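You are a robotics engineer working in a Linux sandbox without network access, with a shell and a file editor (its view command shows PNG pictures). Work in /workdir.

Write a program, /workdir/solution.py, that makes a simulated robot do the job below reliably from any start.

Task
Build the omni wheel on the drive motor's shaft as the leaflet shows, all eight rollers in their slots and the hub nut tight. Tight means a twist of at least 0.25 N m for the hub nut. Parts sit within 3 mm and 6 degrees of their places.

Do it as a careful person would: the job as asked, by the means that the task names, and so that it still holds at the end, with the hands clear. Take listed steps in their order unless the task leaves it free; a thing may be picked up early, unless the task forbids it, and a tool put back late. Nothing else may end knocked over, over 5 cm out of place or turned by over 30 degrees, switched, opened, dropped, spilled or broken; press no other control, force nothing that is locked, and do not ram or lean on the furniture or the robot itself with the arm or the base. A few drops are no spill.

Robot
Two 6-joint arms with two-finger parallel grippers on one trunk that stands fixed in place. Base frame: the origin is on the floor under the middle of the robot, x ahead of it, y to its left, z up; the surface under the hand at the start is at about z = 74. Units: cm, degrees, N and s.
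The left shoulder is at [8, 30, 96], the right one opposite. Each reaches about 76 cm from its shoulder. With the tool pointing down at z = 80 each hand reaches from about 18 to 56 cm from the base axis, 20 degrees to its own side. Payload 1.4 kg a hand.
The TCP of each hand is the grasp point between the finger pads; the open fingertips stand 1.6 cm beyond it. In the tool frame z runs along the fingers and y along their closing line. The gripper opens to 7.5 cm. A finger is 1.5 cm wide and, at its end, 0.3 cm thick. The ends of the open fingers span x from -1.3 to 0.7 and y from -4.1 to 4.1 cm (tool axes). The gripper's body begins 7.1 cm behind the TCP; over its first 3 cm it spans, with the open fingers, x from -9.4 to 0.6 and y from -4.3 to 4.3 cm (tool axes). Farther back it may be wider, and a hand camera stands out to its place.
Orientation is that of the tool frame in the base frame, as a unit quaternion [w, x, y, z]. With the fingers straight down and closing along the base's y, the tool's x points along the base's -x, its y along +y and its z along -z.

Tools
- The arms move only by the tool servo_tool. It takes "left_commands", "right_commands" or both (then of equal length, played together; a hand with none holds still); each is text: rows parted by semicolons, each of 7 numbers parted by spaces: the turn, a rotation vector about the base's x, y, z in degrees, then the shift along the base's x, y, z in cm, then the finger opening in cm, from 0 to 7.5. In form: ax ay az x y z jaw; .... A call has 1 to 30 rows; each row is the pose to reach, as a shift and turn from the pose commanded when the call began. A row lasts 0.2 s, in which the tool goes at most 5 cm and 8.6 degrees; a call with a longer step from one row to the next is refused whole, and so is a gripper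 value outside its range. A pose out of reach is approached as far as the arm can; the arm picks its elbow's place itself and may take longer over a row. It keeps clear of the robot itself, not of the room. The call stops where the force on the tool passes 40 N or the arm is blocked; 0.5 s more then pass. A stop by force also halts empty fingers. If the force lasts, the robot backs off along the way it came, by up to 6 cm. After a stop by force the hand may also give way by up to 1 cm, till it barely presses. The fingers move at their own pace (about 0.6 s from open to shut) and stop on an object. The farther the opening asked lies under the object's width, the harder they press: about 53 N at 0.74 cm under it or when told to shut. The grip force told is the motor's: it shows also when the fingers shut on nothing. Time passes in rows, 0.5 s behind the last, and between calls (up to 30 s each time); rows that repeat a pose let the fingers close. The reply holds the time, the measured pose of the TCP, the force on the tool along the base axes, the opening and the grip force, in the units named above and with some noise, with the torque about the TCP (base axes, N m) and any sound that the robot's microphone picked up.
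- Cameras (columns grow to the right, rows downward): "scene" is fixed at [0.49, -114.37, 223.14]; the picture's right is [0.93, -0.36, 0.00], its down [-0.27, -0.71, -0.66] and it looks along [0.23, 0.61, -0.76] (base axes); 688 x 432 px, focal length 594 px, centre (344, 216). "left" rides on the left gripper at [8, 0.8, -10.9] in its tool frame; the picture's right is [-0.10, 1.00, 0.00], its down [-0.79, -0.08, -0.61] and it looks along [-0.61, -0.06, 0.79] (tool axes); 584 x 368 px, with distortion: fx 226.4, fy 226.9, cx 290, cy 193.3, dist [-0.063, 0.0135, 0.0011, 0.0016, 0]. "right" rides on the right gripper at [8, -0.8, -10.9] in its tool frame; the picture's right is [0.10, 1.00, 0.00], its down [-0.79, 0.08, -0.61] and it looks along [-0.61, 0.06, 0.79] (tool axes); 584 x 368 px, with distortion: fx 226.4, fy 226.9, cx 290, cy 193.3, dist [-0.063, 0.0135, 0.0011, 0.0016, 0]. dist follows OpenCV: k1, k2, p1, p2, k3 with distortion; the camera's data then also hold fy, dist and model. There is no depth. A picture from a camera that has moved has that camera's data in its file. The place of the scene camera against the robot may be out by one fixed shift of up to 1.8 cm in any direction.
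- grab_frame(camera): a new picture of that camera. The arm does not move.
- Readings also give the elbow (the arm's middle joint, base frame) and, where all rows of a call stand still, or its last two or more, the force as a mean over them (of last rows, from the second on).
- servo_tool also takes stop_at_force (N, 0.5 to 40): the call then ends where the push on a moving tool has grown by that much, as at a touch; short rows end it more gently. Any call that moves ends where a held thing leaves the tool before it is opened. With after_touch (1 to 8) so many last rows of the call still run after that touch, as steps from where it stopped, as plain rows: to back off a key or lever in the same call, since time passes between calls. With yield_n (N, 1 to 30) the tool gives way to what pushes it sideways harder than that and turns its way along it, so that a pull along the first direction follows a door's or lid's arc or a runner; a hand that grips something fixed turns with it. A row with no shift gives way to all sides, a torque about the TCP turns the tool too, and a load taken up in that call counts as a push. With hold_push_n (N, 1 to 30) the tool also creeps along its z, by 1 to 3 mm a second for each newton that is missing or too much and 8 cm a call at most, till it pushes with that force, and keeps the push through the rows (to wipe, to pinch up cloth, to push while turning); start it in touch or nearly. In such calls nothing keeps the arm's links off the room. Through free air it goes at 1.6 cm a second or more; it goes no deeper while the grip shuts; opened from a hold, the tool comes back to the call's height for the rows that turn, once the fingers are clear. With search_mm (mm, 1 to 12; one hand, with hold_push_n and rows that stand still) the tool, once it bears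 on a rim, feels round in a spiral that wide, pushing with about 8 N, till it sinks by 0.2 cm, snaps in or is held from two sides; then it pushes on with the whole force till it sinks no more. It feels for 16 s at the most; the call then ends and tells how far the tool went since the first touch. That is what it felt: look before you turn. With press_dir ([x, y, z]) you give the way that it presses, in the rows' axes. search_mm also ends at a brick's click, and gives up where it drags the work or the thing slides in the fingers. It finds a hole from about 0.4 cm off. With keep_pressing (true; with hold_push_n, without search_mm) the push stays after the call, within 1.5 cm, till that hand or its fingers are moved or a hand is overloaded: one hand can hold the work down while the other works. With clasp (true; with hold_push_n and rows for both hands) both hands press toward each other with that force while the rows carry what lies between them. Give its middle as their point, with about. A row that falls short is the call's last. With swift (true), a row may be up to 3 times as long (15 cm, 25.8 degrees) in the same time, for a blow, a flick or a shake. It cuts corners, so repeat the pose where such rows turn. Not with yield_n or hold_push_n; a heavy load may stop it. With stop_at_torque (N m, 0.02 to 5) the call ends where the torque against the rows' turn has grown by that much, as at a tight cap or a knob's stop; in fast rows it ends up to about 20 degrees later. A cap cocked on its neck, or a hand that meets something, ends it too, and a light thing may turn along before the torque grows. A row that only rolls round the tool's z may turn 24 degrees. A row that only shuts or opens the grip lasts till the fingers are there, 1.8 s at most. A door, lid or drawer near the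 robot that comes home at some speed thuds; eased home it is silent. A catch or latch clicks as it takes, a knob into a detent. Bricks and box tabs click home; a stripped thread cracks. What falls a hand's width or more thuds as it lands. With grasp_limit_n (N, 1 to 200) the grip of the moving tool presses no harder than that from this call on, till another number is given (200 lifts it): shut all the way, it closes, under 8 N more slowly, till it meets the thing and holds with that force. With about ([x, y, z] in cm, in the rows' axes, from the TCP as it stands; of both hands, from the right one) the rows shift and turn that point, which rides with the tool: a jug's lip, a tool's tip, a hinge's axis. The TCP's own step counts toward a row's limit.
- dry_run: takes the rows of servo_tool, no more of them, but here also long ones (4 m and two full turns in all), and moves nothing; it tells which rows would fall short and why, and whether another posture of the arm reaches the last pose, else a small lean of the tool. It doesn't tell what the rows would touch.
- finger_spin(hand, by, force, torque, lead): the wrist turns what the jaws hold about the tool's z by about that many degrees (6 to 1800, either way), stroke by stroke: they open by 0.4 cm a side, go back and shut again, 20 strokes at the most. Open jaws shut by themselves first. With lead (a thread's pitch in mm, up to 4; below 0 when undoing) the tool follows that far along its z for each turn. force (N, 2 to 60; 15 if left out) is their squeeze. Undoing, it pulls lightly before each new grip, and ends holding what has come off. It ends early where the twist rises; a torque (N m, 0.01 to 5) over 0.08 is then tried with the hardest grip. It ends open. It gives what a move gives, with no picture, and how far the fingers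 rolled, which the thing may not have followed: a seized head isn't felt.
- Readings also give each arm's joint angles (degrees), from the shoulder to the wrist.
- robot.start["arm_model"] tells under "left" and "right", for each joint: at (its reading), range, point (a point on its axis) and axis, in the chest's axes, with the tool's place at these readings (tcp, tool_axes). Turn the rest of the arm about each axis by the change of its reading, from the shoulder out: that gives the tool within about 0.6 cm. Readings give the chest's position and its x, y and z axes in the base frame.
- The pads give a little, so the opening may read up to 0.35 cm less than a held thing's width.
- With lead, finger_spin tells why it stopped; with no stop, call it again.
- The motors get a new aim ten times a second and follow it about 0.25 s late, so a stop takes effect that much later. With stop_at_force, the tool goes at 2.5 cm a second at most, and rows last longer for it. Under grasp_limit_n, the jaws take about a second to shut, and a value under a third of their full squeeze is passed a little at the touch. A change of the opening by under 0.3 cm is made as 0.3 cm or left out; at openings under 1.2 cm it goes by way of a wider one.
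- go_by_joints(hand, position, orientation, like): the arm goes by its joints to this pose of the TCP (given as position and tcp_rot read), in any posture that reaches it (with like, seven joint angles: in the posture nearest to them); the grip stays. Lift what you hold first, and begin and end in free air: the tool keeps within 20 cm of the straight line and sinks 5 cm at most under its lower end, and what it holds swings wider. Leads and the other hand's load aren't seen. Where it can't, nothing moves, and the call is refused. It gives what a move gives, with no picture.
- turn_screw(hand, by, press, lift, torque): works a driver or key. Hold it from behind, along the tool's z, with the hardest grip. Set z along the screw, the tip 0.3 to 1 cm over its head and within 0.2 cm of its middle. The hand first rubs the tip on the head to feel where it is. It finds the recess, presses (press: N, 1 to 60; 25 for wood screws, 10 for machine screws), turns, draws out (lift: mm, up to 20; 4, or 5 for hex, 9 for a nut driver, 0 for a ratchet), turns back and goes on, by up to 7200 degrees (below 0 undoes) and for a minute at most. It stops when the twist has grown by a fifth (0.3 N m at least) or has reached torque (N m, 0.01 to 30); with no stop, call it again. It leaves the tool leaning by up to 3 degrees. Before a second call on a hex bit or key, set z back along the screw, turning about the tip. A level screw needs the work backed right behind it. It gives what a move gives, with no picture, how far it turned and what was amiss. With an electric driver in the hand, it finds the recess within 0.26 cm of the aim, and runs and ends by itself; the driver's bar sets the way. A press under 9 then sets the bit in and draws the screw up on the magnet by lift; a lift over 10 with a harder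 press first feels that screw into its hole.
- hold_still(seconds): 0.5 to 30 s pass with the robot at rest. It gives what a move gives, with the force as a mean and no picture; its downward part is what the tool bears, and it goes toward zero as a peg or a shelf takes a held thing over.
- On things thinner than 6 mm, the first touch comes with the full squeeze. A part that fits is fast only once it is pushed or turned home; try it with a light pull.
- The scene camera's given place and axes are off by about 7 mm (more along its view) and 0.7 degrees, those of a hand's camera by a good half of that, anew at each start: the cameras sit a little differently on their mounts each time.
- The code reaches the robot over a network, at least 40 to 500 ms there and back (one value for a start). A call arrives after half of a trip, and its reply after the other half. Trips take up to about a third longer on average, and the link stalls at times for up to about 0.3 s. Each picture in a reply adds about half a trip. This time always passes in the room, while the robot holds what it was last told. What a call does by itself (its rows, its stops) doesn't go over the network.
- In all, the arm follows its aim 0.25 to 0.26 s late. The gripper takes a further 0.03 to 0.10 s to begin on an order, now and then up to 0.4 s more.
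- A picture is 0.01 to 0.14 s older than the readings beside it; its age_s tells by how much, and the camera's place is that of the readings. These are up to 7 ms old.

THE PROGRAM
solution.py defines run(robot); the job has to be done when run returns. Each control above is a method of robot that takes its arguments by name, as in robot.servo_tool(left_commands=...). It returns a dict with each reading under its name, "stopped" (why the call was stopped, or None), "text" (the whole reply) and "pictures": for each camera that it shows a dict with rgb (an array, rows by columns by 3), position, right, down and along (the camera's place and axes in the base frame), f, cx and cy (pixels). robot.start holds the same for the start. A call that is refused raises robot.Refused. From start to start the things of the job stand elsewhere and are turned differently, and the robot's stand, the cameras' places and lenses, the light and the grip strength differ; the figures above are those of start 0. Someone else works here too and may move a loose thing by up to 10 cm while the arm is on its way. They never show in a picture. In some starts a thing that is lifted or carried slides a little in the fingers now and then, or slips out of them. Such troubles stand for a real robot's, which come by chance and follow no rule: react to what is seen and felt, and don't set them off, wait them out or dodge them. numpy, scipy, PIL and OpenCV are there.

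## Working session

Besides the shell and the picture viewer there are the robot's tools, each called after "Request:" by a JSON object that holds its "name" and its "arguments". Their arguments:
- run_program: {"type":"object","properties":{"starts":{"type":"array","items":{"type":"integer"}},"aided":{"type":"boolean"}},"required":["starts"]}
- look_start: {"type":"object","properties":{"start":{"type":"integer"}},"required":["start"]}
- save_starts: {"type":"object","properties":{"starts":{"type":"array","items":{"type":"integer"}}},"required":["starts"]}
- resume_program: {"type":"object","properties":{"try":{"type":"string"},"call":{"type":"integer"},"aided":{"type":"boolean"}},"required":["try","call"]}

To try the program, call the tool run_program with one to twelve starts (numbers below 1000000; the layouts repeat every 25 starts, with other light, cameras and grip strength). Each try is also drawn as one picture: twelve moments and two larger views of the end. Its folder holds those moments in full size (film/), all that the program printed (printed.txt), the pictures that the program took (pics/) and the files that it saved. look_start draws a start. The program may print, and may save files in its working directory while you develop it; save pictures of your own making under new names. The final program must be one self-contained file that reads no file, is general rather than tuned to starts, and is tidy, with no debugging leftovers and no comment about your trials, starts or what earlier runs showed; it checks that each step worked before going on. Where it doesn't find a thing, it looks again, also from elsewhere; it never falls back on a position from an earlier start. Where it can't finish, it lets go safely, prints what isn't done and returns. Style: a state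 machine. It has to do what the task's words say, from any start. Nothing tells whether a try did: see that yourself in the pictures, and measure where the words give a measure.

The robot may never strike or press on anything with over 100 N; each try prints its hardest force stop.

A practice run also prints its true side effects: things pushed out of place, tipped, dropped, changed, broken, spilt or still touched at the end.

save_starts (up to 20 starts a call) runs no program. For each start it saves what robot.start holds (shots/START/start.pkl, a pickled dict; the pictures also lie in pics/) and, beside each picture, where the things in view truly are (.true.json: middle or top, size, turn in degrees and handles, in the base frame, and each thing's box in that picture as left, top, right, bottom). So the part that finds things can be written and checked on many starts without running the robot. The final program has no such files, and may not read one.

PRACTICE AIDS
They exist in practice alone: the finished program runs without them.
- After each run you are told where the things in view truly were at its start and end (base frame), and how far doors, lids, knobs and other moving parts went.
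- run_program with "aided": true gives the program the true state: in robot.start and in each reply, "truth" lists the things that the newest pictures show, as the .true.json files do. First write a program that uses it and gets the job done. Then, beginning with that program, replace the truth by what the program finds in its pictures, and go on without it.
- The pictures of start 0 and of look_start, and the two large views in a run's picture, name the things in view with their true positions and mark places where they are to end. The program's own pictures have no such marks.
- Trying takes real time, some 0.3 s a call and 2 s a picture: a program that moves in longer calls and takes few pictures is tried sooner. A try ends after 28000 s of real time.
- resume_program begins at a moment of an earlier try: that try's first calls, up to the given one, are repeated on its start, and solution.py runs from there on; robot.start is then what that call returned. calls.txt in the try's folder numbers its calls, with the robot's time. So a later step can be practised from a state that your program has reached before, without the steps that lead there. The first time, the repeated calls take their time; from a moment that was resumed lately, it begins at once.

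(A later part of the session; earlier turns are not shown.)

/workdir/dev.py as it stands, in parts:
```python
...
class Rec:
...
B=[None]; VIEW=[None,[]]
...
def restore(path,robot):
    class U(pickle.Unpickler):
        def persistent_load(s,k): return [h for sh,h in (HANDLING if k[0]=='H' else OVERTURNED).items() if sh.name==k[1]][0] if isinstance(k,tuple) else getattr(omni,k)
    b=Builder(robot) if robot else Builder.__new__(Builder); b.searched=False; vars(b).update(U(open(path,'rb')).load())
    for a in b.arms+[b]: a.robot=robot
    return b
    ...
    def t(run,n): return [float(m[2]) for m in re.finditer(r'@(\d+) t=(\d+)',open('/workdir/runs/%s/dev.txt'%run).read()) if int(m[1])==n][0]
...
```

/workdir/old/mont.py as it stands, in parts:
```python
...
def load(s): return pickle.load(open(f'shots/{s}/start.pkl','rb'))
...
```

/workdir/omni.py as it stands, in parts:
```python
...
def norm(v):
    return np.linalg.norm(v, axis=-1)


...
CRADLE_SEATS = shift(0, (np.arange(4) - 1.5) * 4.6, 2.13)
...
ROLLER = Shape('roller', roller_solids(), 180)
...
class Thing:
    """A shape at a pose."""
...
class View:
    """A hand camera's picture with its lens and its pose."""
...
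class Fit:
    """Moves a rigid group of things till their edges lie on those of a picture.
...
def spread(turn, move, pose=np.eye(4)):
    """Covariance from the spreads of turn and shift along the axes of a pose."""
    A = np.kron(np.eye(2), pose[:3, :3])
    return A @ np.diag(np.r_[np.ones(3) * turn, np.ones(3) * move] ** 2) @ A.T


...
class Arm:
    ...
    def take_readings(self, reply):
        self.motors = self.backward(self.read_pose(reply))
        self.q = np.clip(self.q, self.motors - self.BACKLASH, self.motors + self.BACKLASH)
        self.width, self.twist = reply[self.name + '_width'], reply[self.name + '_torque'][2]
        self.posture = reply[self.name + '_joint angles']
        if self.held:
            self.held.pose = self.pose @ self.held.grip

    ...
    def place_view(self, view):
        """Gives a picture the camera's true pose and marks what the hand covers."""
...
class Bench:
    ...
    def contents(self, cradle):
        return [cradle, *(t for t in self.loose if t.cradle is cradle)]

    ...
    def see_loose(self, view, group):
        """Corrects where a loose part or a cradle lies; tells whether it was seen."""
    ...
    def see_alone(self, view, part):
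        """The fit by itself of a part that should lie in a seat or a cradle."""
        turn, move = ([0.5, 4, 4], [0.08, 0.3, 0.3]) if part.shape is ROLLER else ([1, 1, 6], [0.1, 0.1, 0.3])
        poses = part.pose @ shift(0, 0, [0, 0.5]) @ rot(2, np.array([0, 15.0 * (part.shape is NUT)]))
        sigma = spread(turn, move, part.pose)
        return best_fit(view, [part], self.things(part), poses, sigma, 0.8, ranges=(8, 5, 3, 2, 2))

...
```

```bash
cd /workdir && grep -n "SETBACK" -B14 -A25 runs/055_start147/dev.txt | cut -c1-170 | sed -n 42,140p
```

```text
357-   trim 260 f[1.1, 0.0, 0.0] w3.63 tw0.03
358-   shut 261 f[0.0, 0.6, 0.4] w2.42 tw0.00
359-   glide 262 f[-0.3, -0.6, -1.1] w2.42 tw0.00
360-   fit 263 roller q0.79 n29 e17 b-0.26 [-0.41 -0.26 -0.31 0.02 -0.03 -0.03] 
361-CARRY @263 t=553
362-   sweep 264 off[-0.20 0.26 3.97] rot[0.09 0.55 -0.55] f[-2.1, 0.9, 0.2] w2.42 tw-0.02
363-   fit 265 roller q1.00 n26 e23 b-0.23 [0.06 0.92 -0.27 -0.12 0.01 0.04] 
364-   fit 265 slotted half q0.92 n362 e301 b-0.04 [-0.72 -0.55 -0.15 0.02 -0.06 -0.12] 
365-   => seen off[-0.09 0.24 4.19] rot[-0.65 -0.93 -0.68] f[-2.1, 0.9, 0.2] w2.42 tw-0.02
366-SEAT @265 t=557
367-   glide 266 off[-0.48 0.47 3.06] rot[1.31 -4.82 -0.13] f[0.0, 0.2, 0.5] w2.42 tw0.00
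368-   fit 267 roller q0.86 n29 e19 b-0.25 [0.01 -0.39 0.03 0.05 -0.00 -0.02] 
369-   fit 267 slotted half q0.92 n348 e296 b-0.02 [0.06 -0.35 -0.06 0.25 -0.32 0.20] 
370-   => seen off[-0.29 0.16 2.83] rot[1.37 -4.78 -0.03] f[0.0, 0.2, 0.5] w2.42 tw0.00
371:** SETBACK 267 the left arm cannot reach there
372-RECOVER @267 t=560
373-   relax 268 off[-0.08 0.06 2.49] rot[1.10 -5.40 0.03] f[0.0, 0.5, 0.7] w2.42 tw0.02
374-   glide 269 off[2.12 -0.95 4.11] rot[0.71 -6.40 0.03] f[-1.0, -0.2, -2.1] w2.42 tw0.00
375-PUT_DOWN @271 t=567
376-   fit 272 roller q0.96 n29 e22 b-0.15 [0.02 0.43 -0.13 -0.03 -0.00 0.00] 
377-   sweep 273 f[-0.9, -0.3, 0.3] w2.42 tw-0.01
378-   bear 274 f[-1.2, 1.1, 8.6] w2.42 tw-0.07
379-   relax 275 f[-1.2, 0.2, 1.8] w2.42 tw0.02
380-   let_go 276 f[-0.3, 0.6, 0.7] w3.63 tw0.00
381-   glide 277 f[0.6, 0.0, -1.5] w3.63 tw0.00
382-   fit 278 roller q0.93 n49 e31 b-0.05 [0.01 0.37 -0.14 0.01 -0.16 0.08] 
383-CHOOSE @278 t=581
384- job left roller [50.11 36.57 75.99] -> roller 3 cost 2.5 lean 20 roll 0
385-FETCH @278 t=581
386-   sweep 279 f[-1.1, 0.8, 0.6] w3.63 tw0.00
387-   fit 280 cradle q0.95 n212 e264 b0.28 [0.20 -0.07 -0.52 0.07 -0.25 0.01] 
388-   fit 280 roller q0.87 n25 e16 b0.28 [-0.45 -0.17 -0.98 -0.02 0.01 0.03] 
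389-   glide 281 f[0.3, 0.5, 0.7] w3.63 tw0.03
390-   fit 282 cradle q0.93 n224 e282 b0.23 [-0.04 0.12 0.42 -0.15 0.24 0.00] 
391-   fit 282 roller q0.88 n27 e14 b0.30 [0.47 0.20 -0.77 -0.02 0.02 0.02] 
392-   trim 283 f[0.2, 0.5, 0.9] w3.63 tw-0.01
393-   glide 284 f[-0.2, 0.4, 0.5] w3.63 tw0.02
394-   trim 288 f[-1.9, -0.5, 0.6] w3.63 tw0.05
395-   shut 289 f[-2.1, -1.2, 0.8] w2.42 tw0.01
396-   glide 290 f[-0.9, -0.7, -1.5] w2.42 tw0.00
--
479-   PRESS True
480-RELEASE @347 t=716
481-   relax 348 f[0.9, -0.4, 0.6] w2.42 tw-0.01
482-   let_go 349 f[-0.5, 0.7, -0.8] w3.12 tw0.00
483-   glide 350 f[-0.6, -0.2, -1.2] w3.12 tw-0.03
484-   fit 351 slotted half q0.90 n399 e289 b0.00 [0.26 0.37 -0.27 0.06 -0.09 0.10] 
485-   fit 351 roller q0.90 n35 e21 b0.14 [-0.41 0.45 -0.49 0.01 -0.02 -0.06] 
486-   seated roller 4 True [0.01 0.02 -0.06]
487-CHOOSE @351 t=722
488- job right roller [35.60 -0.00 75.36] -> roller 5 cost 0.0 lean 15 roll 0
489-FETCH @351 t=722
490-   sweep 352 f[0.4, 0.2, 1.2] w3.12 tw0.00
491-   sweep 353 f[-0.3, 0.1, 0.7] w3.63 tw0.03
492-   fit 354 roller q0.00 n30 e-16 b0.00 [-0.01 -0.37 0.00 2.67 -1.78 -0.08] x6
493:** SETBACK 354 the roller is not where it was
494-RECOVER @354 t=736
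495-   relax 355 f[-0.5, -0.4, -0.7] w3.63 tw0.00
496-   glide 356 f[0.5, 1.1, -1.4] w3.63 tw-0.03
497-CHOOSE @358 t=743
498-SEARCH @358 t=743
499-   sweep 359 f[-0.2, -0.4, -1.2] w3.63 tw0.00
500-   fit 360 roller q0.81 n30 e12 b0.13 [1.75 4.94 -9.22 -4.96 0.99 0.28] x6
501-   fit 360 roller q0.51 n11 e1 b-0.01 [-0.20 -0.14 72.86 17.41 0.61 1.48] x18
502-   sweep 361 f[1.5, -0.2, 1.2] w3.63 tw0.03
503-CHOOSE @362 t=750
504- job left roller [30.36 0.68 75.88] -> roller 5 cost 0.7 lean 10 roll 9
505-FETCH @362 t=750
506-   sweep 363 f[0.4, -0.4, -0.6] w3.63 tw0.03
507-   sweep 364 f[0.2, 0.7, 1.0] w3.63 tw0.01
508-   fit 365 roller q0.95 n39 e26 b0.09 [-0.22 -1.05 -0.89 0.49 -0.25 -0.55] 
509-   glide 366 f[-0.4, 0.2, 0.9] w3.63 tw0.02
510-   fit 367 roller q0.91 n47 e29 b0.03 [0.03 0.19 0.14 -0.02 -0.12 -0.07] 
511-   trim 367 f[-0.4, 0.2, 0.9] w3.63 tw0.02
512-   glide 368 f[-0.6, 0.8, 6.5] w3.63 tw0.01
513-   trim 369 f[-0.1, 1.5, 6.4] w3.63 tw-0.03
514-   shut 370 f[0.1, 0.6, 3.4] w2.42 tw0.00
515-   glide 371 f[0.7, 0.1, -1.5] w2.42 tw-0.04
516-   fit 372 roller q1.00 n29 e22 b-0.14 [0.34 1.49 -0.22 0.07 -0.01 0.02] 
517-CARRY @372 t=775
518-   sweep 373 off[-0.06 -0.03 3.74] rot[-0.21 -0.14 -0.12] f[-3.6, 1.9, -1.0] w2.42 tw0.01
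```

```bash
cd /workdir && grep -n "SETBACK" -B16 -A25 runs/055_start148/dev.txt | cut -c1-170 | head -150
```

```text
238-   fit 193 slotted half q0.92 n256 e183 b-0.03 [-1.18 -0.46 0.01 0.04 0.03 0.06] 
239-   => seen off[-0.01 -0.01 -0.00] rot[-1.33 -0.59 0.06] f[2.6, -1.1, 2.6] w2.41 tw-0.02
240-   PRESS True
241-RELEASE @193 t=398
242-   relax 194 f[-1.7, 1.3, -1.4] w2.41 tw0.01
243-   let_go 195 f[0.4, -0.9, 0.5] w3.13 tw0.00
244-   glide 196 f[0.0, 1.0, -0.7] w3.13 tw0.01
245-   fit 197 slotted half q0.91 n324 e209 b-0.12 [0.61 0.15 -0.27 0.11 -0.08 0.10] 
246-   fit 197 roller q0.85 n30 e16 b-0.23 [0.00 1.79 -0.02 0.02 -0.01 -0.03] 
247-   seated roller 3 True [-0.02 0.01 -0.03]
248-CHOOSE @197 t=404
249- job left roller [55.83 37.90 75.81] -> roller 4 cost 0.0 lean 15 roll 0
250-FETCH @197 t=404
251-   sweep 198 f[0.5, 0.4, 0.5] w3.62 tw-0.01
252-   fit 199 cradle q0.89 n216 e132 b0.09 [0.35 -0.18 -0.25 -0.14 -0.18 0.04] 
253-   fit 199 roller q0.54 n25 e5 b-0.15 [0.75 0.04 1.76 -0.01 -0.00 -0.01] x2
254:** SETBACK 199 the roller is not in its cradle
255-RECOVER @199 t=416
256-   relax 200 f[0.4, -0.3, -0.4] w3.62 tw-0.01
257-   glide 201 f[-0.1, -0.2, -0.8] w3.62 tw-0.02
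258-CHOOSE @203 t=422
259-SEARCH @203 t=422
260-   sweep 204 f[2.6, 0.3, -0.8] w3.62 tw0.01
261-   fit 205 cradle q0.98 n83 e103 b0.64 [-0.14 -0.45 0.56 0.20 0.39 0.18] 
262-   fit 205 roller q0.45 n25 e0 b0.23 [0.17 -0.52 -2.42 -6.87 -0.22 0.76] x12
263-   sweep 206 f[3.6, 0.1, 0.9] w3.62 tw-0.06
264-   fit 207 cradle q0.93 n160 e115 b0.19 [-0.05 0.04 -0.26 -0.05 -0.02 -0.08] 
265-   sweep 208 f[-2.8, -0.2, 0.3] w3.62 tw0.01
266-   fit 209 cradle q0.89 n105 e87 b0.58 [-0.09 0.35 0.29 -0.16 0.04 0.00] 
267-CHOOSE @209 t=434
268- job left roller [55.51 38.11 76.26] -> roller 6 cost 0.5 lean 25 roll 0
269-FETCH @209 t=434
270-   sweep 210 f[0.8, -0.4, 0.7] w3.62 tw-0.01
271-   fit 211 cradle q0.82 n229 e147 b0.16 [0.23 0.21 0.25 0.10 -0.05 -0.16] 
272-   fit 211 roller q0.55 n24 e1 b0.07 [0.33 -0.18 -0.53 0.28 -0.24 -0.04] x6
273:** SETBACK 211 the roller is not where it was
274-RECOVER @211 t=445
275-   relax 212 f[-0.1, -0.2, 0.5] w3.62 tw-0.03
276-   glide 213 f[-0.8, 0.6, -1.1] w3.62 tw0.00
277-CHOOSE @215 t=451
278-SEARCH @215 t=451
279-   sweep 216 f[-0.3, -0.9, -2.3] w3.62 tw0.02
280-   fit 217 cradle q0.97 n81 e105 b0.34 [-0.83 -0.60 -0.16 0.09 0.06 0.37] 
281-   fit 217 roller q0.32 n23 e-2 b0.14 [3.96 -0.33 8.11 -6.41 -0.41 -0.18] x12
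282-   fit 217 roller q0.51 n17 e-1 b0.02 [-0.65 -1.17 31.80 -2.97 -32.04 1.45] x12
283-   fit 217 roller q0.44 n13 e3 b-0.07 [2.18 1.34 59.38 0.72 -36.02 6.82] x18
284-   sweep 218 f[2.4, 1.2, -0.8] w3.62 tw-0.01
285-   fit 219 cradle q0.89 n108 e79 b0.30 [0.74 0.30 -0.33 -0.02 0.01 -0.19] 
286-   sweep 220 f[-2.4, -2.0, -0.9] w3.62 tw0.00
287-   fit 221 cradle q0.83 n114 e126 b0.44 [-0.48 0.03 0.45 -0.13 0.06 -0.02] 
288-CHOOSE @221 t=465
289- job left roller [55.60 38.30 76.14] -> roller 4 cost 2.2 lean 15 roll 0
290-FETCH @221 t=465
291-   sweep 222 f[0.5, 0.6, 0.5] w3.62 tw-0.05
292-   fit 223 cradle q0.86 n219 e131 b0.14 [0.70 -0.08 -0.47 0.12 -0.32 -0.16] 
293-   fit 223 roller q0.62 n28 e7 b-0.01 [0.10 0.13 1.76 0.08 -0.20 0.07] x6
294:** SETBACK 223 the roller is not where it was
295-RECOVER @223 t=479
296-   relax 224 f[1.2, -0.7, 0.4] w3.62 tw-0.03
297-   glide 225 f[-0.2, -0.1, 0.2] w3.62 tw0.02
298-CHOOSE @227 t=486
299-SEARCH @227 t=486
300-   sweep 228 f[0.4, 0.5, -1.2] w3.62 tw0.02
301-   fit 229 cradle q0.98 n78 e96 b0.61 [-0.08 -0.13 0.43 0.06 0.21 0.25] 
302-   sweep 230 f[1.3, 0.1, 1.2] w3.62 tw-0.02
303-   fit 231 cradle q0.86 n110 e90 b0.57 [-0.64 0.16 -0.19 -0.33 0.05 -0.08] 
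304-CHOOSE @231 t=493
305- job left roller [55.37 38.11 76.31] -> roller 6 cost 2.7 lean 25 roll 0
306-FETCH @231 t=493
307-   sweep 232 f[0.3, -0.7, 0.4] w3.62 tw-0.05
308-   fit 233 cradle q0.84 n239 e148 b0.20 [0.52 0.26 -0.01 0.20 -0.11 -0.17] 
309-   fit 233 roller q0.69 n28 e10 b-0.13 [1.67 0.13 5.69 0.18 -0.22 -0.03] x6
310-   glide 234 f[-3.0, 0.0, -0.2] w3.62 tw-0.02
311-   fit 235 cradle q0.88 n220 e135 b0.03 [-0.03 0.19 0.01 -0.03 -0.06 0.00] 
312-   fit 235 roller q0.70 n26 e9 b-0.09 [-0.28 -0.57 0.69 0.01 -0.12 -0.02] x6
313-   trim 235 f[-3.0, 0.0, -0.2] w3.62 tw-0.02
314-   glide 236 f[0.5, 0.5, 0.9] w3.62 tw-0.02
315-   trim 238 f[0.3, 1.7, 0.8] w3.62 tw0.00
316-   shut 239 f[1.1, -0.2, 3.0] w2.43 tw0.00
317-   glide 240 f[0.4, -0.5, -1.1] w2.43 tw-0.03
318-   fit 241 roller q0.97 n29 e20 b-0.35 [-2.08 0.02 -0.87 -0.01 0.09 -0.09] 
319-CARRY @241 t=519
```

```bash
cd /workdir && cat src/f_plan.py
```

```text
# ---------------------------------------------------------------- planning

def hand_points():
    """Points of the hand: x, y, z, the finger they move with, and the clearance they need."""
    points = []
    for z in (1.6, 1.25, 0.9, 0.5, 0.1, -0.35, -0.8, -1.5, -2.2, -3.0, -3.8, -4.6, -5.3):
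        front, thickness = (np.interp(-z, -FINGER_SECTIONS[:, 0], FINGER_SECTIONS[:, k]) for k in (2, 3))
        back = np.interp(z, (-5.3, -3.7, -0.8, 1.6), (-9.4, -6.5, -2.7, -0.67))      # it flares where no camera sees it
        for x, y, side in product(np.linspace(back, front, 5 - int(0.6 * back)), (0, thickness), (1, -1)):
            points.append((x, side * y, z, side, 0.06 + 0.06 * (1.6 - z)))
    points += [(x, y, -7.2, 0, 1.0) for x in np.linspace(-9, 0.6, 7) for y in np.linspace(-6, 6, 9)]
    points += [(8.8, 0, -11.9, 0, 2.8), (5.5, 0, -14, 0, 2.0), (-4.4, 0, -13, 0, 5.0), (-4.4, 0, -17, 0, 5.0)]
    return np.array(points)


HAND = hand_points()


def clearance(poses, opening, obstacles, most, load=None):
    """How much more room than it needs the hand has at each pose, up to most."""
    points, needs = HAND[:, :3] + HAND[:, 3:4] * [0, opening / 2, 0], HAND[:, 4]
    if load:
        extra = carry(load.grip, load.shape.edges[::max(1, len(load.shape.edges) // 250), :3])
        points, needs = np.vstack([points, extra]), np.r_[needs, np.zeros(len(extra))]
    points, needs = carry(poses, points).reshape(-1, 3), np.tile(needs, len(poses))
    room = np.minimum(points[:, 2] - TABLE - needs, most)
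    for thing in obstacles:
        if (norm(poses[:, :3, 3] - thing.place) < thing.shape.radius + 23).any():
            room = np.minimum(room, thing.distance(points, needs + most) - needs)
    return room.reshape(len(poses), -1).min(1)


def backed_off(poses, distance):
    """Tool poses drawn back as nearly upward as the fingers can slide off what is between them."""
    closing = poses[..., :3, 1]
    way = unit(UP - closing * closing[..., 2:])
    return shift(*np.moveaxis(way * distance, -1, 0)) @ poses


def pinch(lean, height, inset):
    """Tool pose that pinches a part's axis at a height, the inset from the fingertips, leaning along its x."""
    return shift(0, 0, height) @ rot(1, -lean) @ DOWN @ shift(0.025 + 0.354 * inset, 0, inset - 1.6)


def tip_inset(lean, depth):
    """The inset at which the leaning fingertips end the given depth under the pinch."""
    s, c = np.sin(np.radians(lean)), np.cos(np.radians(lean))
    return (depth - 0.66 * np.abs(s)) / (c + 0.354 * s)


def nut_grip(lean):
    return pinch(lean, 1.15, tip_inset(lean, 0.8))


@dataclass(eq=False)
class Handling:
    """How a kind of part is held and seated. Heights count from its seat.

    The fits are closer than the arm can aim. So a part is set down slanted and a little aside,
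    dragged till its low edge catches, and only then levelled and pressed home.
    """
    width: float              # between the fingers
    opening: float            # of the jaws on their way to it
    release: float            # of the jaws on letting go
    grips: np.ndarray         # tool poses in the part's frame
    grip_costs: np.ndarray
    turns: np.ndarray         # turns of the part that make no difference
    hover: float              # above this height it moves freely
    entry: float              # at this height the close fit begins
    home: float               # below this height it is seated
    slopes: np.ndarray        # the sides that may be slanted down
    slant: float
    aside: float              # along the slope
    drag: float               # the force that takes it back from there
    weight: float             # the force that keeps it down meanwhile
    sink: float               # how far it then goes in before it is levelled
    push: float               # the force that presses it home
    rest: float = 0.0         # at this height it is let go
    play: float = 0.6         # how far aside it may seem when it is seated
    turn_costs: object = 0.0

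    def rate(self, arm, pose, grips, obstacles, opening, rise):
        """For each grip, the cost of holding a part at this pose in the best way, and the turn that takes."""
        tools = pose @ self.turns[None] @ grips[:, None]
        room = np.minimum(arm.room(arm.joints(tools)), arm.room(arm.joints(shift(0, 0, rise) @ tools)))
        cost = np.where(room > 1.5, np.maximum(12 - room, 0) ** 2 / 50 + self.turn_costs, np.inf)
        free = np.full(cost.shape, 0.2)
        for distance in (0.1, 1.0, 2.5):
            alive = np.isfinite(cost) & (free > -0.3)
            if alive.any():
                poses = backed_off(tools[alive], distance)
                free[alive] = np.minimum(free[alive], clearance(poses, opening, obstacles, 0.2))
        cost += np.where(free > -0.3, 40 * (0.2 - free) ** 2, np.inf)
        return cost.min(1), self.turns[cost.argmin(1)]

    def rate_taking(self, arm, part, bench):
        obstacles = bench.obstacles() if part.shape in (HALF, COVER) else bench.obstacles(part)
        return self.rate(arm, part.pose, self.grips, obstacles, self.opening, 2.5)

    def rate_seating(self, arm, parts, seat, grips, bench):
        pose = bench.seat_pose(seat)
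        itself = [Thing(parts[0].shape, pose)] if parts[0].shape in (HALF, COVER) else []
        return self.rate(arm, pose, grips, bench.obstacles(*parts) + itself, self.release, self.hover)

    def is_home(self, offset):
        return norm(offset[:2]) < self.play and -0.5 < offset[2] < self.home


LEANS = np.arange(-10.0, 51.0, 5.0)
LEAN_COSTS = ((LEANS - 16) / 18) ** 2
ROLLS = np.arange(-36.0, 37.0, 3.0)
QUARTERS = rot(2, 90.0 * np.arange(4))
DIAGONALS = unit(np.array([(1, 1, 0), (1, -1, 0), (-1, 1, 0), (-1, -1, 0)], float))
HANDLING = {
    HALF: Handling(
        width=2.55, opening=4.2, release=3.8, turns=QUARTERS,
        grips=pinch(LEANS, 2.1, tip_inset(LEANS, 0.78)), grip_costs=LEAN_COSTS,
        hover=STUD_TOP - COLLAR + 0.7, entry=SQUARE_TOP - COLLAR, home=0.45,
        slopes=DIAGONALS, slant=5, aside=0.3, drag=3, weight=1.5, sink=0.4, push=6),
    ROLLER: Handling(
        width=2.45, opening=3.6, release=3.15,
        turns=np.vstack([rot(0, ROLLS), rot(2, 180.0) @ rot(0, ROLLS)]), turn_costs=np.tile((ROLLS / 16) ** 2, 2),
        grips=np.vstack([pinch(LEANS, 0, 0.8), pinch(LEANS, 0, 0.55)]), grip_costs=np.r_[LEAN_COSTS, LEAN_COSTS + 1],
        hover=2.6, entry=1.37, home=0.25, play=0.35,
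        slopes=np.array([(1.0, 0, 0), (-1, 0, 0)]), slant=7, aside=-0.25, drag=3, weight=0.5, sink=0.9, push=2.5),
    COVER: Handling(
        width=5.1, opening=6.6, release=6.2, turns=QUARTERS,
        grips=np.vstack([rot(2, turn) @ pinch(LEANS, 1.3, tip_inset(LEANS, 0.62)) for turn in (0.0, 45.0)]),
        grip_costs=np.tile(LEAN_COSTS, 2), hover=STUD_TOP - COLLAR - HUB + 1.3, entry=BOSS_TOP - HUB, home=0.25,
        slopes=DIAGONALS, slant=5, aside=0.45, drag=3, weight=1.5, sink=0.4, push=6),
    NUT: Handling(
        width=4.65, opening=6.4, release=6.4, turns=rot(2, 30.0 * np.arange(12)),
        grips=nut_grip(LEANS), grip_costs=LEAN_COSTS,
        hover=3.4, entry=STUD_TOP - COLLAR - HUB - COVER_HEIGHT, rest=0.8, home=1.2,
        slopes=DIAGONALS, slant=9, aside=0.25, drag=2.5, weight=3, sink=0.4, push=4.5),
}

STEEP = np.array([40.0, 45.0, 50.0])     # an overturned part is taken at a steep lean, to leave room for turning it
BY_A_SPOKE = dict(
    width=0.6, opening=2.2, release=3.2, turns=rot(2, 45.0 * np.arange(8)), grip_costs=(50 - STEEP) / 5,
    grips=rot(2, 202.5) @ shift(-4.0) @ OVER @ pinch(STEEP, -0.4, tip_inset(STEEP, 0.95)))
OVERTURNED = {
    HALF: replace(HANDLING[HALF], **BY_A_SPOKE),
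    COVER: replace(HANDLING[COVER], **BY_A_SPOKE),
    NUT: replace(HANDLING[NUT], grips=OVER @ pinch(STEEP, -0.8, tip_inset(STEEP, 0.75)), grip_costs=(50 - STEEP) / 5),
}
BY_THE_ENDS = replace(      # for a roller that has no room at its sides
    HANDLING[ROLLER], width=4.2, opening=5.6, release=5.6, grip_costs=np.array([6, 7, 7, 9, 9]),
    grips=rot(1, np.array([0, 7, -7, 14, -14.0])) @ rot(2, 90.0) @ pinch(0.0, 0, 0.65))


class Job:
    """One part's way into a seat, or onto the table if the seat is None, with the best grip for that."""

    def __init__(self, arm, part, seat, handling, costs, turns):
        self.arm, self.part, self.seat, self.handling = arm, part, seat, handling
        best = costs.argmin()
        self.cost, self.grip, self.turn_from = costs[best], handling.grips[best], turns[best]
        self.overturned, self.turn_to, self.slope = part.overturned, np.eye(4), np.zeros(3)

    @property
    def grasp(self):
        return self.part.pose @ self.turn_from @ self.grip


def plan_job(bench, arms, last_arm, failures):
    """The next job: the hardest of those that the next step takes, as its neighbours would make it harder."""
    seats, parts = bench.next_seats(), bench.next_parts()
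    way = (OVERTURNED if parts[0].overturned else HANDLING)[parts[0].shape]
    dice = np.random.default_rng(sum(failures.values()))

    def job(arm, part, seat, way, costs, turns):
        whims = min(failures[arm.name, seat], 2) * dice.random(len(costs))      # a new try takes a new grip
        return Job(arm, part, seat, way, costs + way.grip_costs + whims + 2 * failures[arm.name, seat], turns)

    options = {(i, j): [] for i, j in product(range(len(parts)), range(len(seats)))}
    for arm in arms:
        seatings = [way.rate_seating(arm, parts, seat, way.grips, bench)[0] for seat in seats]
        takings = [way.rate_taking(arm, part, bench) for part in parts]
        for i, j in options:
            options[i, j].append(job(arm, parts[i], seats[j], way, takings[i][0] + seatings[j], takings[i][1]))
    jobs = {pair: min(options[pair], key=lambda job: job.cost) for pair in options}
    costs = np.reshape([min(job.cost, 100) for job in jobs.values()], (len(parts), len(seats)))
    direct = [jobs[pair] for pair in zip(*linear_sum_assignment(costs)) if np.isfinite(jobs[pair].cost)]
    if direct:
        return max(direct, key=lambda job: min(job.cost, 5) + 1.5 * (job.arm is last_arm))
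    ways = [way, BY_THE_ENDS] if parts[0].shape is ROLLER else [way]
    relays = [job(arm, part, None, way, *way.rate_taking(arm, part, bench))
              for arm, part, way in product(arms, parts, ways)]
    return min(relays, key=lambda job: job.cost)


def plan_stroke(arms, seat_pose):
    """The arm and the tool poses, from the nut, of the longest clockwise stroke."""
    best = (-np.inf, None, None)
    for arm, lean in product(arms, np.arange(0.0, 41.0, 5.0)):
        tools = rot(2, np.arange(360, -360, -6.4)) @ nut_grip(lean)
        room = arm.room(arm.joints(shift(0, 0, [[0], [3.5]]) @ seat_pose @ tools)).min(0)
        for first, end in np.flatnonzero(np.diff(np.r_[0, room > 4, 0])).reshape(-1, 2):
            count = min(end - first, 29)
            first += (end - first - count) // 2
            merit = count - abs(lean - 10) / 5 + min(room[first:first + count].min(), 12) / 6
            if count > 5 and merit > best[0]:
                best = (merit, arm, tools[first:first + count])
    if best[1] is None:
        raise Setback('no arm can turn the nut')
    return best[1:]


def raised(arm, q, height):
    """Joints that lift the tool to a height, drawing it in and leaning it only as far as need be."""
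    T = arm.true_pose(q)
    if T[2, 3] >= height:
        return q
    plane = shift(*T[:3, 3]) @ rot(2, q[0])
    pull, lean = np.array(sorted(product(range(0, 21, 2), range(0, 41, 5)), key=lambda c: 2 * c[0] + c[1]), float).T
    options = arm.joints(plane @ shift(-pull, 0, height - T[2, 3]) @ rot(1, -lean) @ inv(plane) @ T)
    return options[np.argmax(np.minimum(arm.room(options), 3))]


def route(arm, goal, obstacles):
    """Waypoints of the lowest way to the goal joints that keeps well clear of things, if need be after a sidestep."""
    best = (-np.inf, None)
    sidesteps = arm.joints(shift(*carry(rot(2, 45.0 * np.arange(8)), [4, 0, 1]).T) @ arm.pose)
    starts = [arm.q, *sidesteps[arm.room(sidesteps) > 0]]
    for start, height in [*product(starts, TABLE + np.array([8, 11, 15, 17.5, 20])), (arm.q, TABLE + 26)]:
        first, last = raised(arm, start, height), raised(arm, goal, height)
        across = np.linspace(first, last, 2 + int(np.abs(last - first)[3:5].max() / 35))    # a swinging wrist dips
        waypoints = [start, first, *(raised(arm, q, height) for q in across[1:-1]), last, goal]
        legs = zip([arm.q] + waypoints, waypoints)
        poses = arm.true_pose(np.array([q for leg in legs for q in arm.between(*leg, 1.2)]))
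        free = clearance(poses, max(arm.width, arm.jaw), obstacles, 2.0, arm.held)
        ends = np.minimum(norm(poses[:, :3, 3] - poses[0, :3, 3]) + 2 * free[0],
                          norm(poses[:, :3, 3] - poses[-1, :3, 3]) + 2 * free[-1])
        spare = (free - np.minimum(0.5 * ends - 0.5, 1.8)).min()
        if spare >= 0:
            return waypoints
        if spare > best[0] + 0.15:
            best = (spare, waypoints)
    return best[1]


def station(arm, bearing, reach, height, lean):
    """Joints that put the tool at a bearing (outward) and a reach from the arm's base."""
    at = shift(*arm.base[:2]) @ rot(2, 1.0 * bearing * arm.side) @ shift(reach, 0, height)
    return arm.joints(at @ rot(1, -1.0 * lean) @ DOWN)


def viewpoint(arm, target, obstacles, distance, side=0.0, slant=30.0, roll=0.0):
    """Joints from which the camera sees the target, about as asked: how far, from which side and how steeply."""
    offsets = np.array(list(product((0, -4, 4, 8, 13), range(-60, 61, 15), (0, -10, 10, 20, 30), (0, -20, 20))), float)
    far, turn, lean, twist = (offsets + [distance, side, slant, roll]).T
    bearing = np.degrees(np.arctan2(*(target - arm.base)[1::-1]))
    camera = shift(*target) @ rot(2, bearing + turn) @ rot(1, -lean) @ rot(2, twist) @ shift(0, 0, far)
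    tools = camera @ rot(1, 17.0) @ DOWN @ shift(*-arm.mount[:3, 3])
    q = arm.joints(tools)
    cost = ((offsets / [4, 25, 12, 25]) ** 2).sum(1) + np.where((arm.room(q) > 3) & (tools[:, 0, 3] < 64), 0, np.inf)
    order = np.argsort(cost)[:min(40, np.isfinite(cost).sum())]
    clear = order[clearance(tools[order], 7.5, obstacles, 2.5, arm.held) > 2] if len(order) else order
    return q[clear[0]] if len(clear) else None
```

```bash
cd /workdir && cat tmp/o.py; OMP_NUM_THREADS=1 python tmp/o.py 055_start148 199 211 223 233; cat tmp/replay.py; cat src/c_view.py
```

```text
import sys,glob; sys.path.insert(0,'/workdir')
import cv2
from sheet import sheet
ims=[];labels=[]
for a in sys.argv[1:]:
    if '_' in a: run='/workdir/runs/'+a; continue
    ims.append(cv2.imread('%s/v%04d.jpg'%(run,int(a)))[...,::-1][:,200:1000]); labels.append(run[-9:]+' '+a)
sheet(ims,out='/workdir/tmp/m.png',cols=2 if len(ims)<5 else 3,scale=1 if len(ims)<3 else .75 if len(ims)<5 else .62,labels=labels)
"""offline replay: from replay import *; b=replay(run, snapshot, upto)"""
import sys,os,pickle
sys.path.insert(0,'/workdir'); os.chdir('/workdir/tmp')
import dev, omni
from dev import *
class Stop(Exception): pass
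class Fake:
    class Refused(Exception): pass
    def __init__(s,calls,first,upto): s.calls=calls; s.n=first; s.upto=upto; s.start=calls[0][2]; s.sent=[]
    def __getattr__(s,name):
        def call(**kw):
            s.sent.append(kw)
            if s.n>=s.upto: raise Stop
            if name=='servo_tool' and s.calls[s.n+1-s.base][0]!=name:
                return [c for c in s.calls[:s.n+1-s.base] if c[0]==name][-1][2]
            while True:
                s.n+=1; nm,k,out=s.calls[s.n-s.base]; STATE['n']=s.n
                if nm==name: return out
                for a in B[0].arms:
                    if a.name+'_commands' in k: a.take_readings(out)
        return call
def replay(run,snap,upto,base=0):
    calls=pickle.load(open('/workdir/runs/%s/calls.pkl'%run,'rb')); n=int(snap[1:5])
    r=Fake(calls,n,upto); r.base=base; STATE['robot']=r; STATE['n']=n
    b=B[0]=restore('/workdir/runs/%s/%s.pkl'%(run,snap),None)
    for a in b.arms+[b]: a.robot=r
    try: b.run(getattr(b,snap[6:]))
    except Stop: pass
    return b


# ---------------------------------------------------------------- pictures

def contrast_table():
    """For each pair of colours, the mix of channels that steps up by one from the second to the first."""
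    table = np.zeros((len(COLOURS), len(COLOURS), 3))
    for (i, inner), (o, outer) in product(enumerate(COLOURS), repeat=2):
        kept, dropped = (outer, inner) if i == DARK or (i, o) == (GREY, WOOD) else (inner, outer)
        if i == BLUE:
            dropped = np.ones(3)        # else the step in brightness would work against the step in colour
        mix = kept - unit(dropped) * (kept @ unit(dropped))     # blind to shadows on the dropped colour
        if norm(mix) < 10:
            mix = np.ones(3) * ((i == DARK) != (o == DARK))
        if i != o and mix.any():
            table[i, o] = mix / (mix @ (inner - outer)) * (inner + outer).sum() / 2
    return table


CONTRAST = contrast_table()


class View:
    """A hand camera's picture with its lens and its pose."""

    def __init__(self, picture, gain=1.0):
        self.rgb = (picture['rgb'] * gain).astype(np.float32)
        self.size = np.array(self.rgb.shape[1::-1])
        self.focal = np.array([picture['f'], picture.get('fy', picture['f'])])
        self.centre = np.array([picture['cx'], picture['cy']])
        self.dist = np.array(picture.get('dist', np.zeros(5)), float)
        axes = np.array([picture['right'], picture['down'], picture['along']]).T
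        self.pose = frame(Rotation.from_matrix(axes).as_matrix(), picture['position'])
        self.hidden = np.zeros(self.rgb.shape[:2], bool)      # covered by the hand and what it holds

    @property
    def eye(self):
        return self.pose[:3, 3]

    def project(self, points):
        X = (points - self.eye) @ self.pose[:3, :3]
        xy = X[..., :2] / np.maximum(X[..., 2:], 0.3)
        x, y = np.moveaxis(xy / np.maximum(norm(xy)[..., None] / 2.5, 1), -1, 0)
        k1, k2, p1, p2 = self.dist[:4]
        r2 = x * x + y * y
        g = 1 + k1 * r2 + k2 * r2 * r2
        return np.stack([x * g + 2 * p1 * x * y + p2 * (r2 + 2 * x * x),
                         y * g + p1 * (r2 + 2 * y * y) + 2 * p2 * x * y], -1) * self.focal + self.centre

    def rays(self, pixels):
        K = np.array([[self.focal[0], 0, self.centre[0]], [0, self.focal[1], self.centre[1]], [0, 0, 1]])
        xy = cv2.undistortPoints(np.array(pixels, float).reshape(-1, 1, 2), K, self.dist).reshape(-1, 2)
        return unit(np.c_[xy, np.ones(len(xy))]) @ self.pose[:3, :3].T

    def ground(self, pixels, height):
        """Where the pixels' rays meet a level plane."""
        rays = self.rays(pixels)
        return self.eye + rays * ((height - self.eye[2]) / np.minimum(rays[:, 2], -1e-3))[:, None]

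    def sample(self, layer, pixels):
        u, v = np.moveaxis(np.clip(pixels.round(), 0, self.size - 1).astype(int), -1, 0)
        return layer[v, u]

    def open_at(self, pixels, hidden=None):
        """Which pixels lie in the picture and are not covered."""
        inside = ((pixels > 2) & (pixels < self.size - 3)).all(-1)
        return inside & ~self.sample(self.hidden if hidden is None else hidden, pixels)

    def outline(self, things, solids=()):
        mask = np.zeros(self.rgb.shape[:2], np.uint8)
        for corners in [carry(t.pose, c) for t in things for c in t.shape.corners] + list(solids):
            hull = cv2.convexHull((self.project(corners) * 8).round().astype(np.int32))
            cv2.fillConvexPoly(mask, hull, 1, shift=3)
        return mask

    @cached_property
    def hues(self):
        """Each pixel's nearest colour regardless of brightness; all colourless ones count as grey."""
        rgb = cv2.GaussianBlur(self.rgb, (0, 0), 0.7) + 0.5
        known = COLOURS[:DARK] / COLOURS[:DARK].sum(1, keepdims=True)
        hues = ((known ** 2).sum(1) - 2 * (rgb / rgb.sum(2, keepdims=True)) @ known.T).argmin(2)
        return np.where((hues == WOOD) & (rgb.mean(2) < 28), GREY, hues)

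    def blobs(self, colour, least, most, known):
        """Table points of the patches of a colour, other than on known things, with an area (cm2) in the range."""
        alike = (GREY, DARK, STEEL) if colour in (GREY, STEEL) else (colour,)
        taken = self.outline([], [carry(t.pose, corners) for t in known
                                  for corners, c in zip(t.shape.corners, t.shape.colours) if c in alike])
        mask = (self.hues == min(colour, GREY)) & ~self.hidden & (cv2.dilate(taken, np.ones((5, 5))) == 0)
        if colour == DARK:
            mask &= cv2.GaussianBlur(self.rgb.mean(2), (0, 0), 0.7) < 62
        mask = cv2.morphologyEx(mask.astype(np.uint8), cv2.MORPH_OPEN if colour == DARK else cv2.MORPH_CLOSE,
                                np.ones((3, 3)))
        count, labels, stats, _ = cv2.connectedComponentsWithStats(mask)
        for k in 1 + np.flatnonzero(stats[1:count, cv2.CC_STAT_AREA] > 30):
            pixels = np.argwhere(labels == k)[:, ::-1]
            middle = pixels.mean(0)
            a, b, c = self.ground(middle + [[0, 0], [1, 0], [0, 1]], TABLE + 1)
            area = len(pixels) * norm(np.cross(b - a, c - a))
            if least < area < most and (a[:2] > BENCH[0]).all() and (a[:2] < BENCH[1]).all():
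                yield a

    def match(self, shape, pose, turns, reach):
        """Slides the shape's outline over the table; gives the best score (up to 1) and its pose."""
        colour = min(shape.colours[0], GREY)
        pad = reach + 1
        layers = [np.pad(np.where(self.hidden, 0.5, self.hues == c).astype(np.float32), pad, constant_values=0.5)
                  for c in (colour, WOOD)]
        best = (-1.0, pose)
        for T in pose @ rot(2, np.asarray(turns, float)):
            body = self.outline([Thing(shape, T)])
            grown = cv2.dilate(body, np.ones((11, 11)))
            ring = grown - cv2.dilate(body, np.ones((5, 5)))
            if body.sum() < 20 or ring.sum() < 20:
                continue
            u, v, w, h = cv2.boundingRect(grown)
            window = np.s_[v + pad - reach:v + h + pad + reach, u + pad - reach:u + w + pad + reach]
            scores = sum(cv2.matchTemplate(layer[window], (mask[v:v + h, u:u + w] / mask.sum()).astype(np.float32),
                                           cv2.TM_CCORR) for layer, mask in zip(layers, (body, ring))) - 1
            _, score, _, offset = cv2.minMaxLoc(scores)
            if score > best[0]:
                middle = np.array([u + w / 2, v + h / 2])
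                start, end = self.ground([middle, middle + offset - reach], T[2, 3] + 0.5)
                best = (score, shift(*(end - start)) @ T)
        return best


class Fit:
    """Moves a rigid group of things till their edges lie on those of a picture.

    The first thing starts at the prior pose and is held to it by the covariance sigma of turn and shift.
    seen is how much edge should show, quality the share of it that was found.
    """

    def __init__(self, view, group, others, prior, sigma, ranges=(12, 8, 5, 3, 2, 2), hidden=None):
        self.view, self.group, self.others, self.shape = view, group, others, group[0].shape
        self.hidden = view.hidden if hidden is None else hidden
        self.pose, self.bias = prior, 0.0       # the bias is how far all edges seem pushed outward
        self.quality = self.evidence = self.seen = 0.0
        self.information = np.zeros((6, 6))
        stiffness = np.diag([0.0] * 6 + [6.0])
        stiffness[:6, :6] = inv(sigma)
        for k, reach in enumerate(ranges):
            if k in (0, len(ranges) - 2) and not self.sample_edges():
                return
            target, strength = self.measure(reach)
            for _ in range(3):
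                miss, J = self.linearise(target)
                weight = self.share * np.minimum(strength / 0.2, 1) / ((0.35 * reach) ** 2 + (1.4 * miss) ** 2)
                H = J.T @ (J * weight[:, None])
                pull = J.T @ (weight * miss) + stiffness @ np.r_[gap(self.pose, prior), self.bias]
                step = -np.linalg.solve(H + stiffness, pull)
                self.pose, self.bias = nudge(self.pose, step), self.bias + step[6]
        self.information = H[:6, :6] - np.outer(H[6, :6], H[6, :6]) / (H[6, 6] + stiffness[6, 6])
        found = self.share * (strength > 0) * (np.abs(miss) < 1.0)
        self.seen = self.share[self.signed].sum()
        self.quality = found[self.signed].sum() / max(self.seen, 4.0)
        self.evidence = (found * np.minimum(strength / 0.1, 1) - 0.4 * self.share).sum()

    @property
    def motion(self):
        return self.pose @ inv(self.group[0].pose)

    def adopt(self, things):
        """Moves the things as the fit has moved its group."""
        motion = self.motion
        for thing in things:
            thing.pose = motion @ thing.pose

    def sample_edges(self):
        """Lists the edge points that should show, with their outward normals and colours."""
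        view = self.view
        group = [thing.moved(self.motion) for thing in self.group]
        edges = np.vstack([np.c_[carry(t.pose, t.shape.edges[:, :3]),
                                 (t.shape.edges[:, 3:12].reshape(-1, 3) @ t.pose[:3, :3].T).reshape(-1, 9),
                                 t.shape.edges[:, 12]] for t in group])
        sight = edges[:, :3] - view.eye
        first, second = (edges[:, 6:9] * sight).sum(1) < 0, (edges[:, 9:12] * sight).sum(1) < 0
        smooth = (edges[:, 6:9] * edges[:, 9:12]).sum(1) > 0.9
        keep = np.where(smooth, first != second, first | second)
        keep &= view.open_at(view.project(edges[:, :3]), self.hidden)
        if keep.sum() < 8:
            return False
        edges, sight = edges[keep], sight[keep]
        pixels = view.project(edges[:, :3])
        along = view.project(edges[:, :3] + edges[:, 3:6] * edges[:, 12:]) - pixels
        normal = unit(along[:, ::-1] * [1, -1])
        rays = view.rays(pixels + np.array([-1.6, -0.25, 0.25, 1.6])[:, None, None] * normal)
        depth, colour, facing = cast(group + self.others, view.eye, rays)
        depth, colour, facing = np.minimum(depth, 1e3).reshape(4, -1), colour.reshape(4, -1), facing.reshape(4, -1, 3)
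        flip = depth[2] < depth[1]
        inner, outer = np.where(flip, colour[[2, 1]], colour[[1, 2]])
        shows = (inner != outer) | ((facing[1] * facing[2]).sum(1) < 0.8) | (np.abs(depth[1] - depth[2]) > 0.8)
        keep = shows & (colour[0] == colour[1]) & (colour[2] == colour[3])
        keep &= np.abs(depth[1:3].min(0) - norm(sight)) < 0.6
        self.points = carry(inv(self.pose), edges[keep, :3])
        self.normal = np.where(flip[:, None], -normal, normal)[keep]
        self.mix = CONTRAST[inner[keep], outer[keep]]
        self.signed = self.mix.any(1)
        self.shady = ((inner == DARK) & (outer == GREY))[keep]      # grey in the shade can be the darker one
        self.share = np.minimum(norm(along[keep]) / 4, 1)
        return keep.sum() >= 8

    def measure(self, reach):
        """Seeks each edge along its normal; gives the pixels found and their strength, zero for none."""
        pixels = self.view.project(carry(self.pose, self.points))
        offsets = np.arange(-reach - 2, reach + 2.01, 0.5)
        track = pixels[:, None] + offsets[:, None] * self.normal[:, None]
        across = self.normal[:, None, ::-1] * [1, -1]
        rgb = sum(cv2.remap(self.view.rgb, (track + k * across).astype(np.float32), None, cv2.INTER_LINEAR)
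                  for k in (-1, 0, 1)) / 3
        light = rgb.sum(2) + 15
        contrast = (rgb * self.mix[:, None]).sum(2) / light.mean(1, keepdims=True)
        signal = np.where(self.signed[:, None], contrast, np.log(light))
        slope = -2 * gaussian_filter1d(signal, 1.2, axis=1, order=1)
        slope = np.where(self.signed[:, None], slope, np.abs(slope) * (reach <= 2))
        slope = np.where(self.shady[:, None] & (slope < 0), -0.7 * slope, slope)
        peak = (slope > 0.04) & (slope >= np.roll(slope, 1, 1)) & (slope >= np.roll(slope, -1, 1))
        score = slope * np.exp(-0.5 * (offsets / reach) ** 2) * peak * self.view.open_at(track, self.hidden)
        best = score[:, 4:-4].argmax(1) + 4
        a, b, c = (slope[np.arange(len(best)), best + k] for k in (-1, 0, 1))
        good = score[np.arange(len(best)), best] > 0
        offset = offsets[best] + good * 0.25 * (a - c) / np.minimum(a - 2 * b + c, -1e-6)
        return pixels + offset[:, None] * self.normal, b * good

    def linearise(self, target):
        points = carry(self.pose, self.points)
        arm = points - self.pose[:3, 3]
        moves = [np.cross(np.radians(e), arm) for e in np.eye(3)] + list(np.eye(3))
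        pixels = self.view.project(points)
        J = [((self.view.project(points + 0.01 * move) - pixels) * self.normal).sum(1) / 0.01 for move in moves]
        miss = ((pixels - target) * self.normal).sum(1) + self.bias * self.signed
        return miss, np.stack(J + [1.0 * self.signed], 1)


def best_fit(view, group, others, priors, sigma, enough, **options):
    """The best of the fits from several poses; one whose quality is enough ends the search."""
    fits = []
    for prior in priors:
        fits.append(Fit(view, group, others, prior, sigma, **options))
        if fits[-1].quality > enough:
            return fits[-1]
    return max(fits, key=lambda fit: fit.evidence)


def spread(turn, move, pose=np.eye(4)):
    """Covariance from the spreads of turn and shift along the axes of a pose."""
    A = np.kron(np.eye(2), pose[:3, :3])
    return A @ np.diag(np.r_[np.ones(3) * turn, np.ones(3) * move] ** 2) @ A.T
```

View /workdir/tmp/m.png

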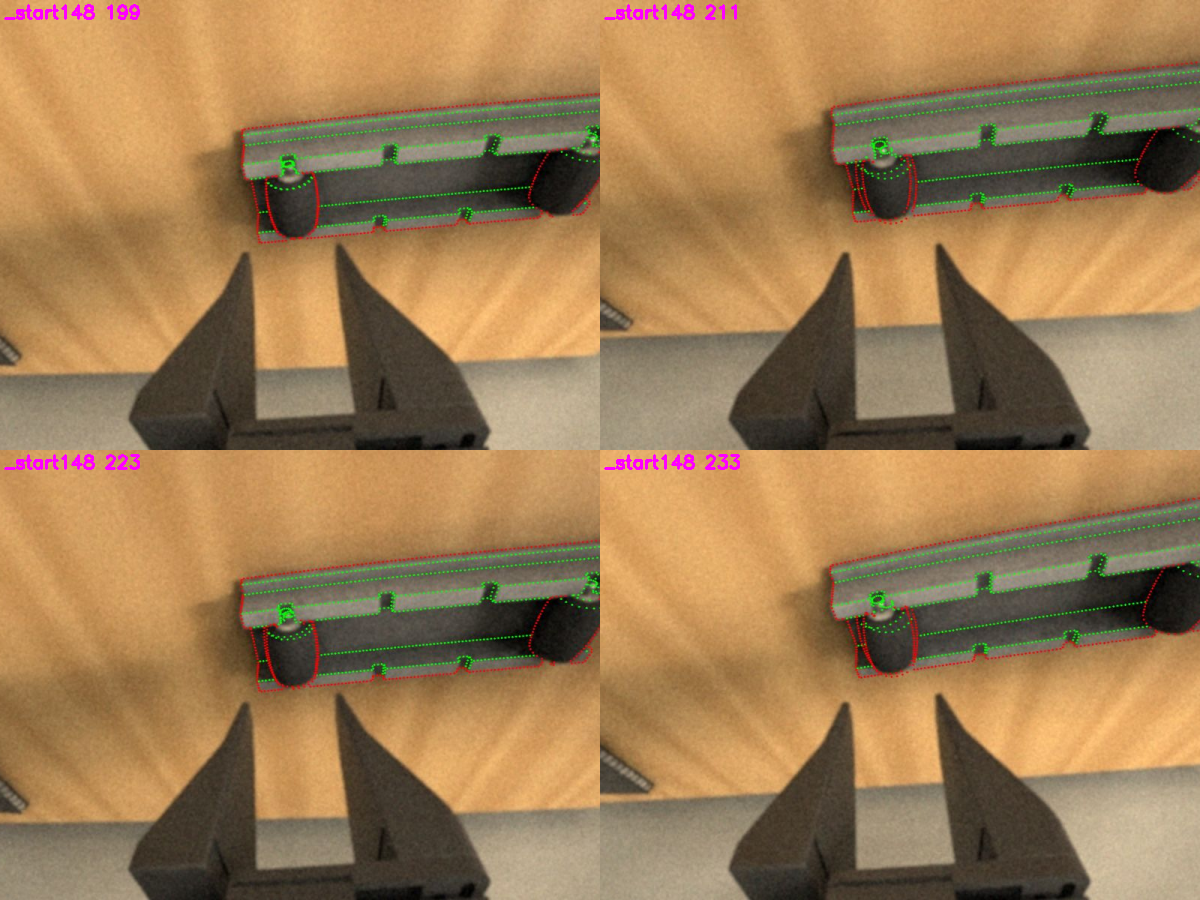

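```bash
cd /workdir/tmp && cat > notch.py <<'EOF'
import sys,glob,os,pickle,re
sys.path.insert(0,'/workdir'); os.chdir('/workdir/tmp')
import dev, omni
from dev import *
omni.best_fit=dev._bf
rows=[]
for run in sys.argv[2:]:
    d='/workdir/runs/'+run
    calls=pickle.load(open(d+'/calls.pkl','rb'))
    txt=open(d+'/dev.txt').read()
    for m in re.finditer(r'CHOOSE @(\d+) t=\d+\n job (\w+) roller \[([^\]]*)\]',txt):
        n=int(m[1]); place=np.array(m[3].split(),float)
        b=restore(d+'/s%04d_choose.pkl'%n,None); B[0]=b
        arm=[a for a in b.arms if a.name==m[2]][0]; bench=b.bench
        part=min(bench.loose,key=lambda t:norm(t.place-place))
        if not part.cradle: continue
        k=n; shots=0
        while shots<2:
            k+=1; nm,kw,out=calls[k]
            if nm!='grab_frame':
                if arm.name+'_commands' in kw: arm.take_readings(out)
                continue
            shots+=1
            v=View(out['pictures'][arm.name],arm.gain) if arm.name in out['pictures'] else None
            if v is None: break
            v.arm,v.q,v.width=arm,arm.q,arm.width; arm.place_view(v)
            cr=part.cradle
            if not bench.see_loose(v,bench.contents(cr)): break
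            for S in CRADLE_SEATS:
                pose=cr.pose@S
                here=[t for t in bench.contents(cr)[1:] if norm(t.place-pose[:3,3])<1]
                r=here[0] if here else Thing(ROLLER,pose)
                if norm(pose[:3,3]-part.place)>5: continue
                fit=bench.see_alone(v,r)
                if fit.seen<12: continue
                rest=[t for t in fit.others if t is not cr]
                full,empty=(Fit(v,g,rest,cr.pose,spread(0.01,0.001),(2,2)) for g in ([cr,Thing(ROLLER,fit.pose)],[cr]))
                rows.append((run,k,bool(here),r is part,fit.quality,fit.seen,fit.evidence,full.evidence-empty.evidence,norm(fit.pose[:3,3]-r.place)))
pickle.dump(rows,open(sys.argv[1],'wb'))
EOF
export OMP_NUM_THREADS=1; A=$(ls ../runs | grep -E '^(055)_' | head -6); Bb=$(ls ../runs | grep -E '^(055)_' | tail -6)
(time python notch.py n1.pkl $A) 2>&1 | tail -5 & (python notch.py n2.pkl $Bb) 2>&1 | tail; wait
python - <<'EOF'
import pickle,numpy as np
R=pickle.load(open('n1.pkl','rb'))+pickle.load(open('n2.pkl','rb'))
for name,sel in (('target',lambda r:r[3]),('present',lambda r:r[2] and not r[3]),('absent',lambda r:not r[2])):
    X=np.array([r[4:] for r in R if sel(r)])
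    print(name,len(X))
    for lab,v in (('q',X[:,0]),('e/n',X[:,2]/X[:,1]),('joint/n',X[:,3]/X[:,1]),('off',X[:,4])):
        print('  ',lab,np.percentile(v,[0,1,5,25,50,75,95,99,100]).round(2))
EOF
```

```text
real	0m33.100s
user	0m32.019s
sys	0m0.466s
target 194
   q [0.54 0.69 0.78 0.84 0.9  0.94 0.98 1.   1.  ]
   e/n [0.19 0.26 0.37 0.51 0.62 0.71 0.79 0.84 0.88]
   joint/n [0.24 0.28 0.39 0.6  0.71 0.84 0.95 1.08 1.27]
   off [0.01 0.01 0.02 0.03 0.04 0.05 0.09 0.13 0.47]
present 145
   q [0.7  0.72 0.8  0.87 0.9  0.93 0.96 0.99 1.  ]
   e/n [0.34 0.37 0.44 0.57 0.64 0.7  0.8  0.83 0.87]
   joint/n [0.35 0.41 0.49 0.62 0.76 0.83 0.97 1.09 1.15]
   off [0.01 0.01 0.01 0.02 0.03 0.04 0.07 0.11 0.11]
absent 144
   q [0.06 0.1  0.14 0.2  0.27 0.35 0.46 0.54 0.57]
   e/n [-0.44 -0.4  -0.37 -0.31 -0.24 -0.12  0.01  0.08  0.13]
   joint/n [-1.28 -1.06 -0.88 -0.75 -0.62 -0.51 -0.34 -0.22 -0.19]
   off [0.02 0.03 0.04 0.14 0.2  0.28 0.38 0.41 0.42]
```

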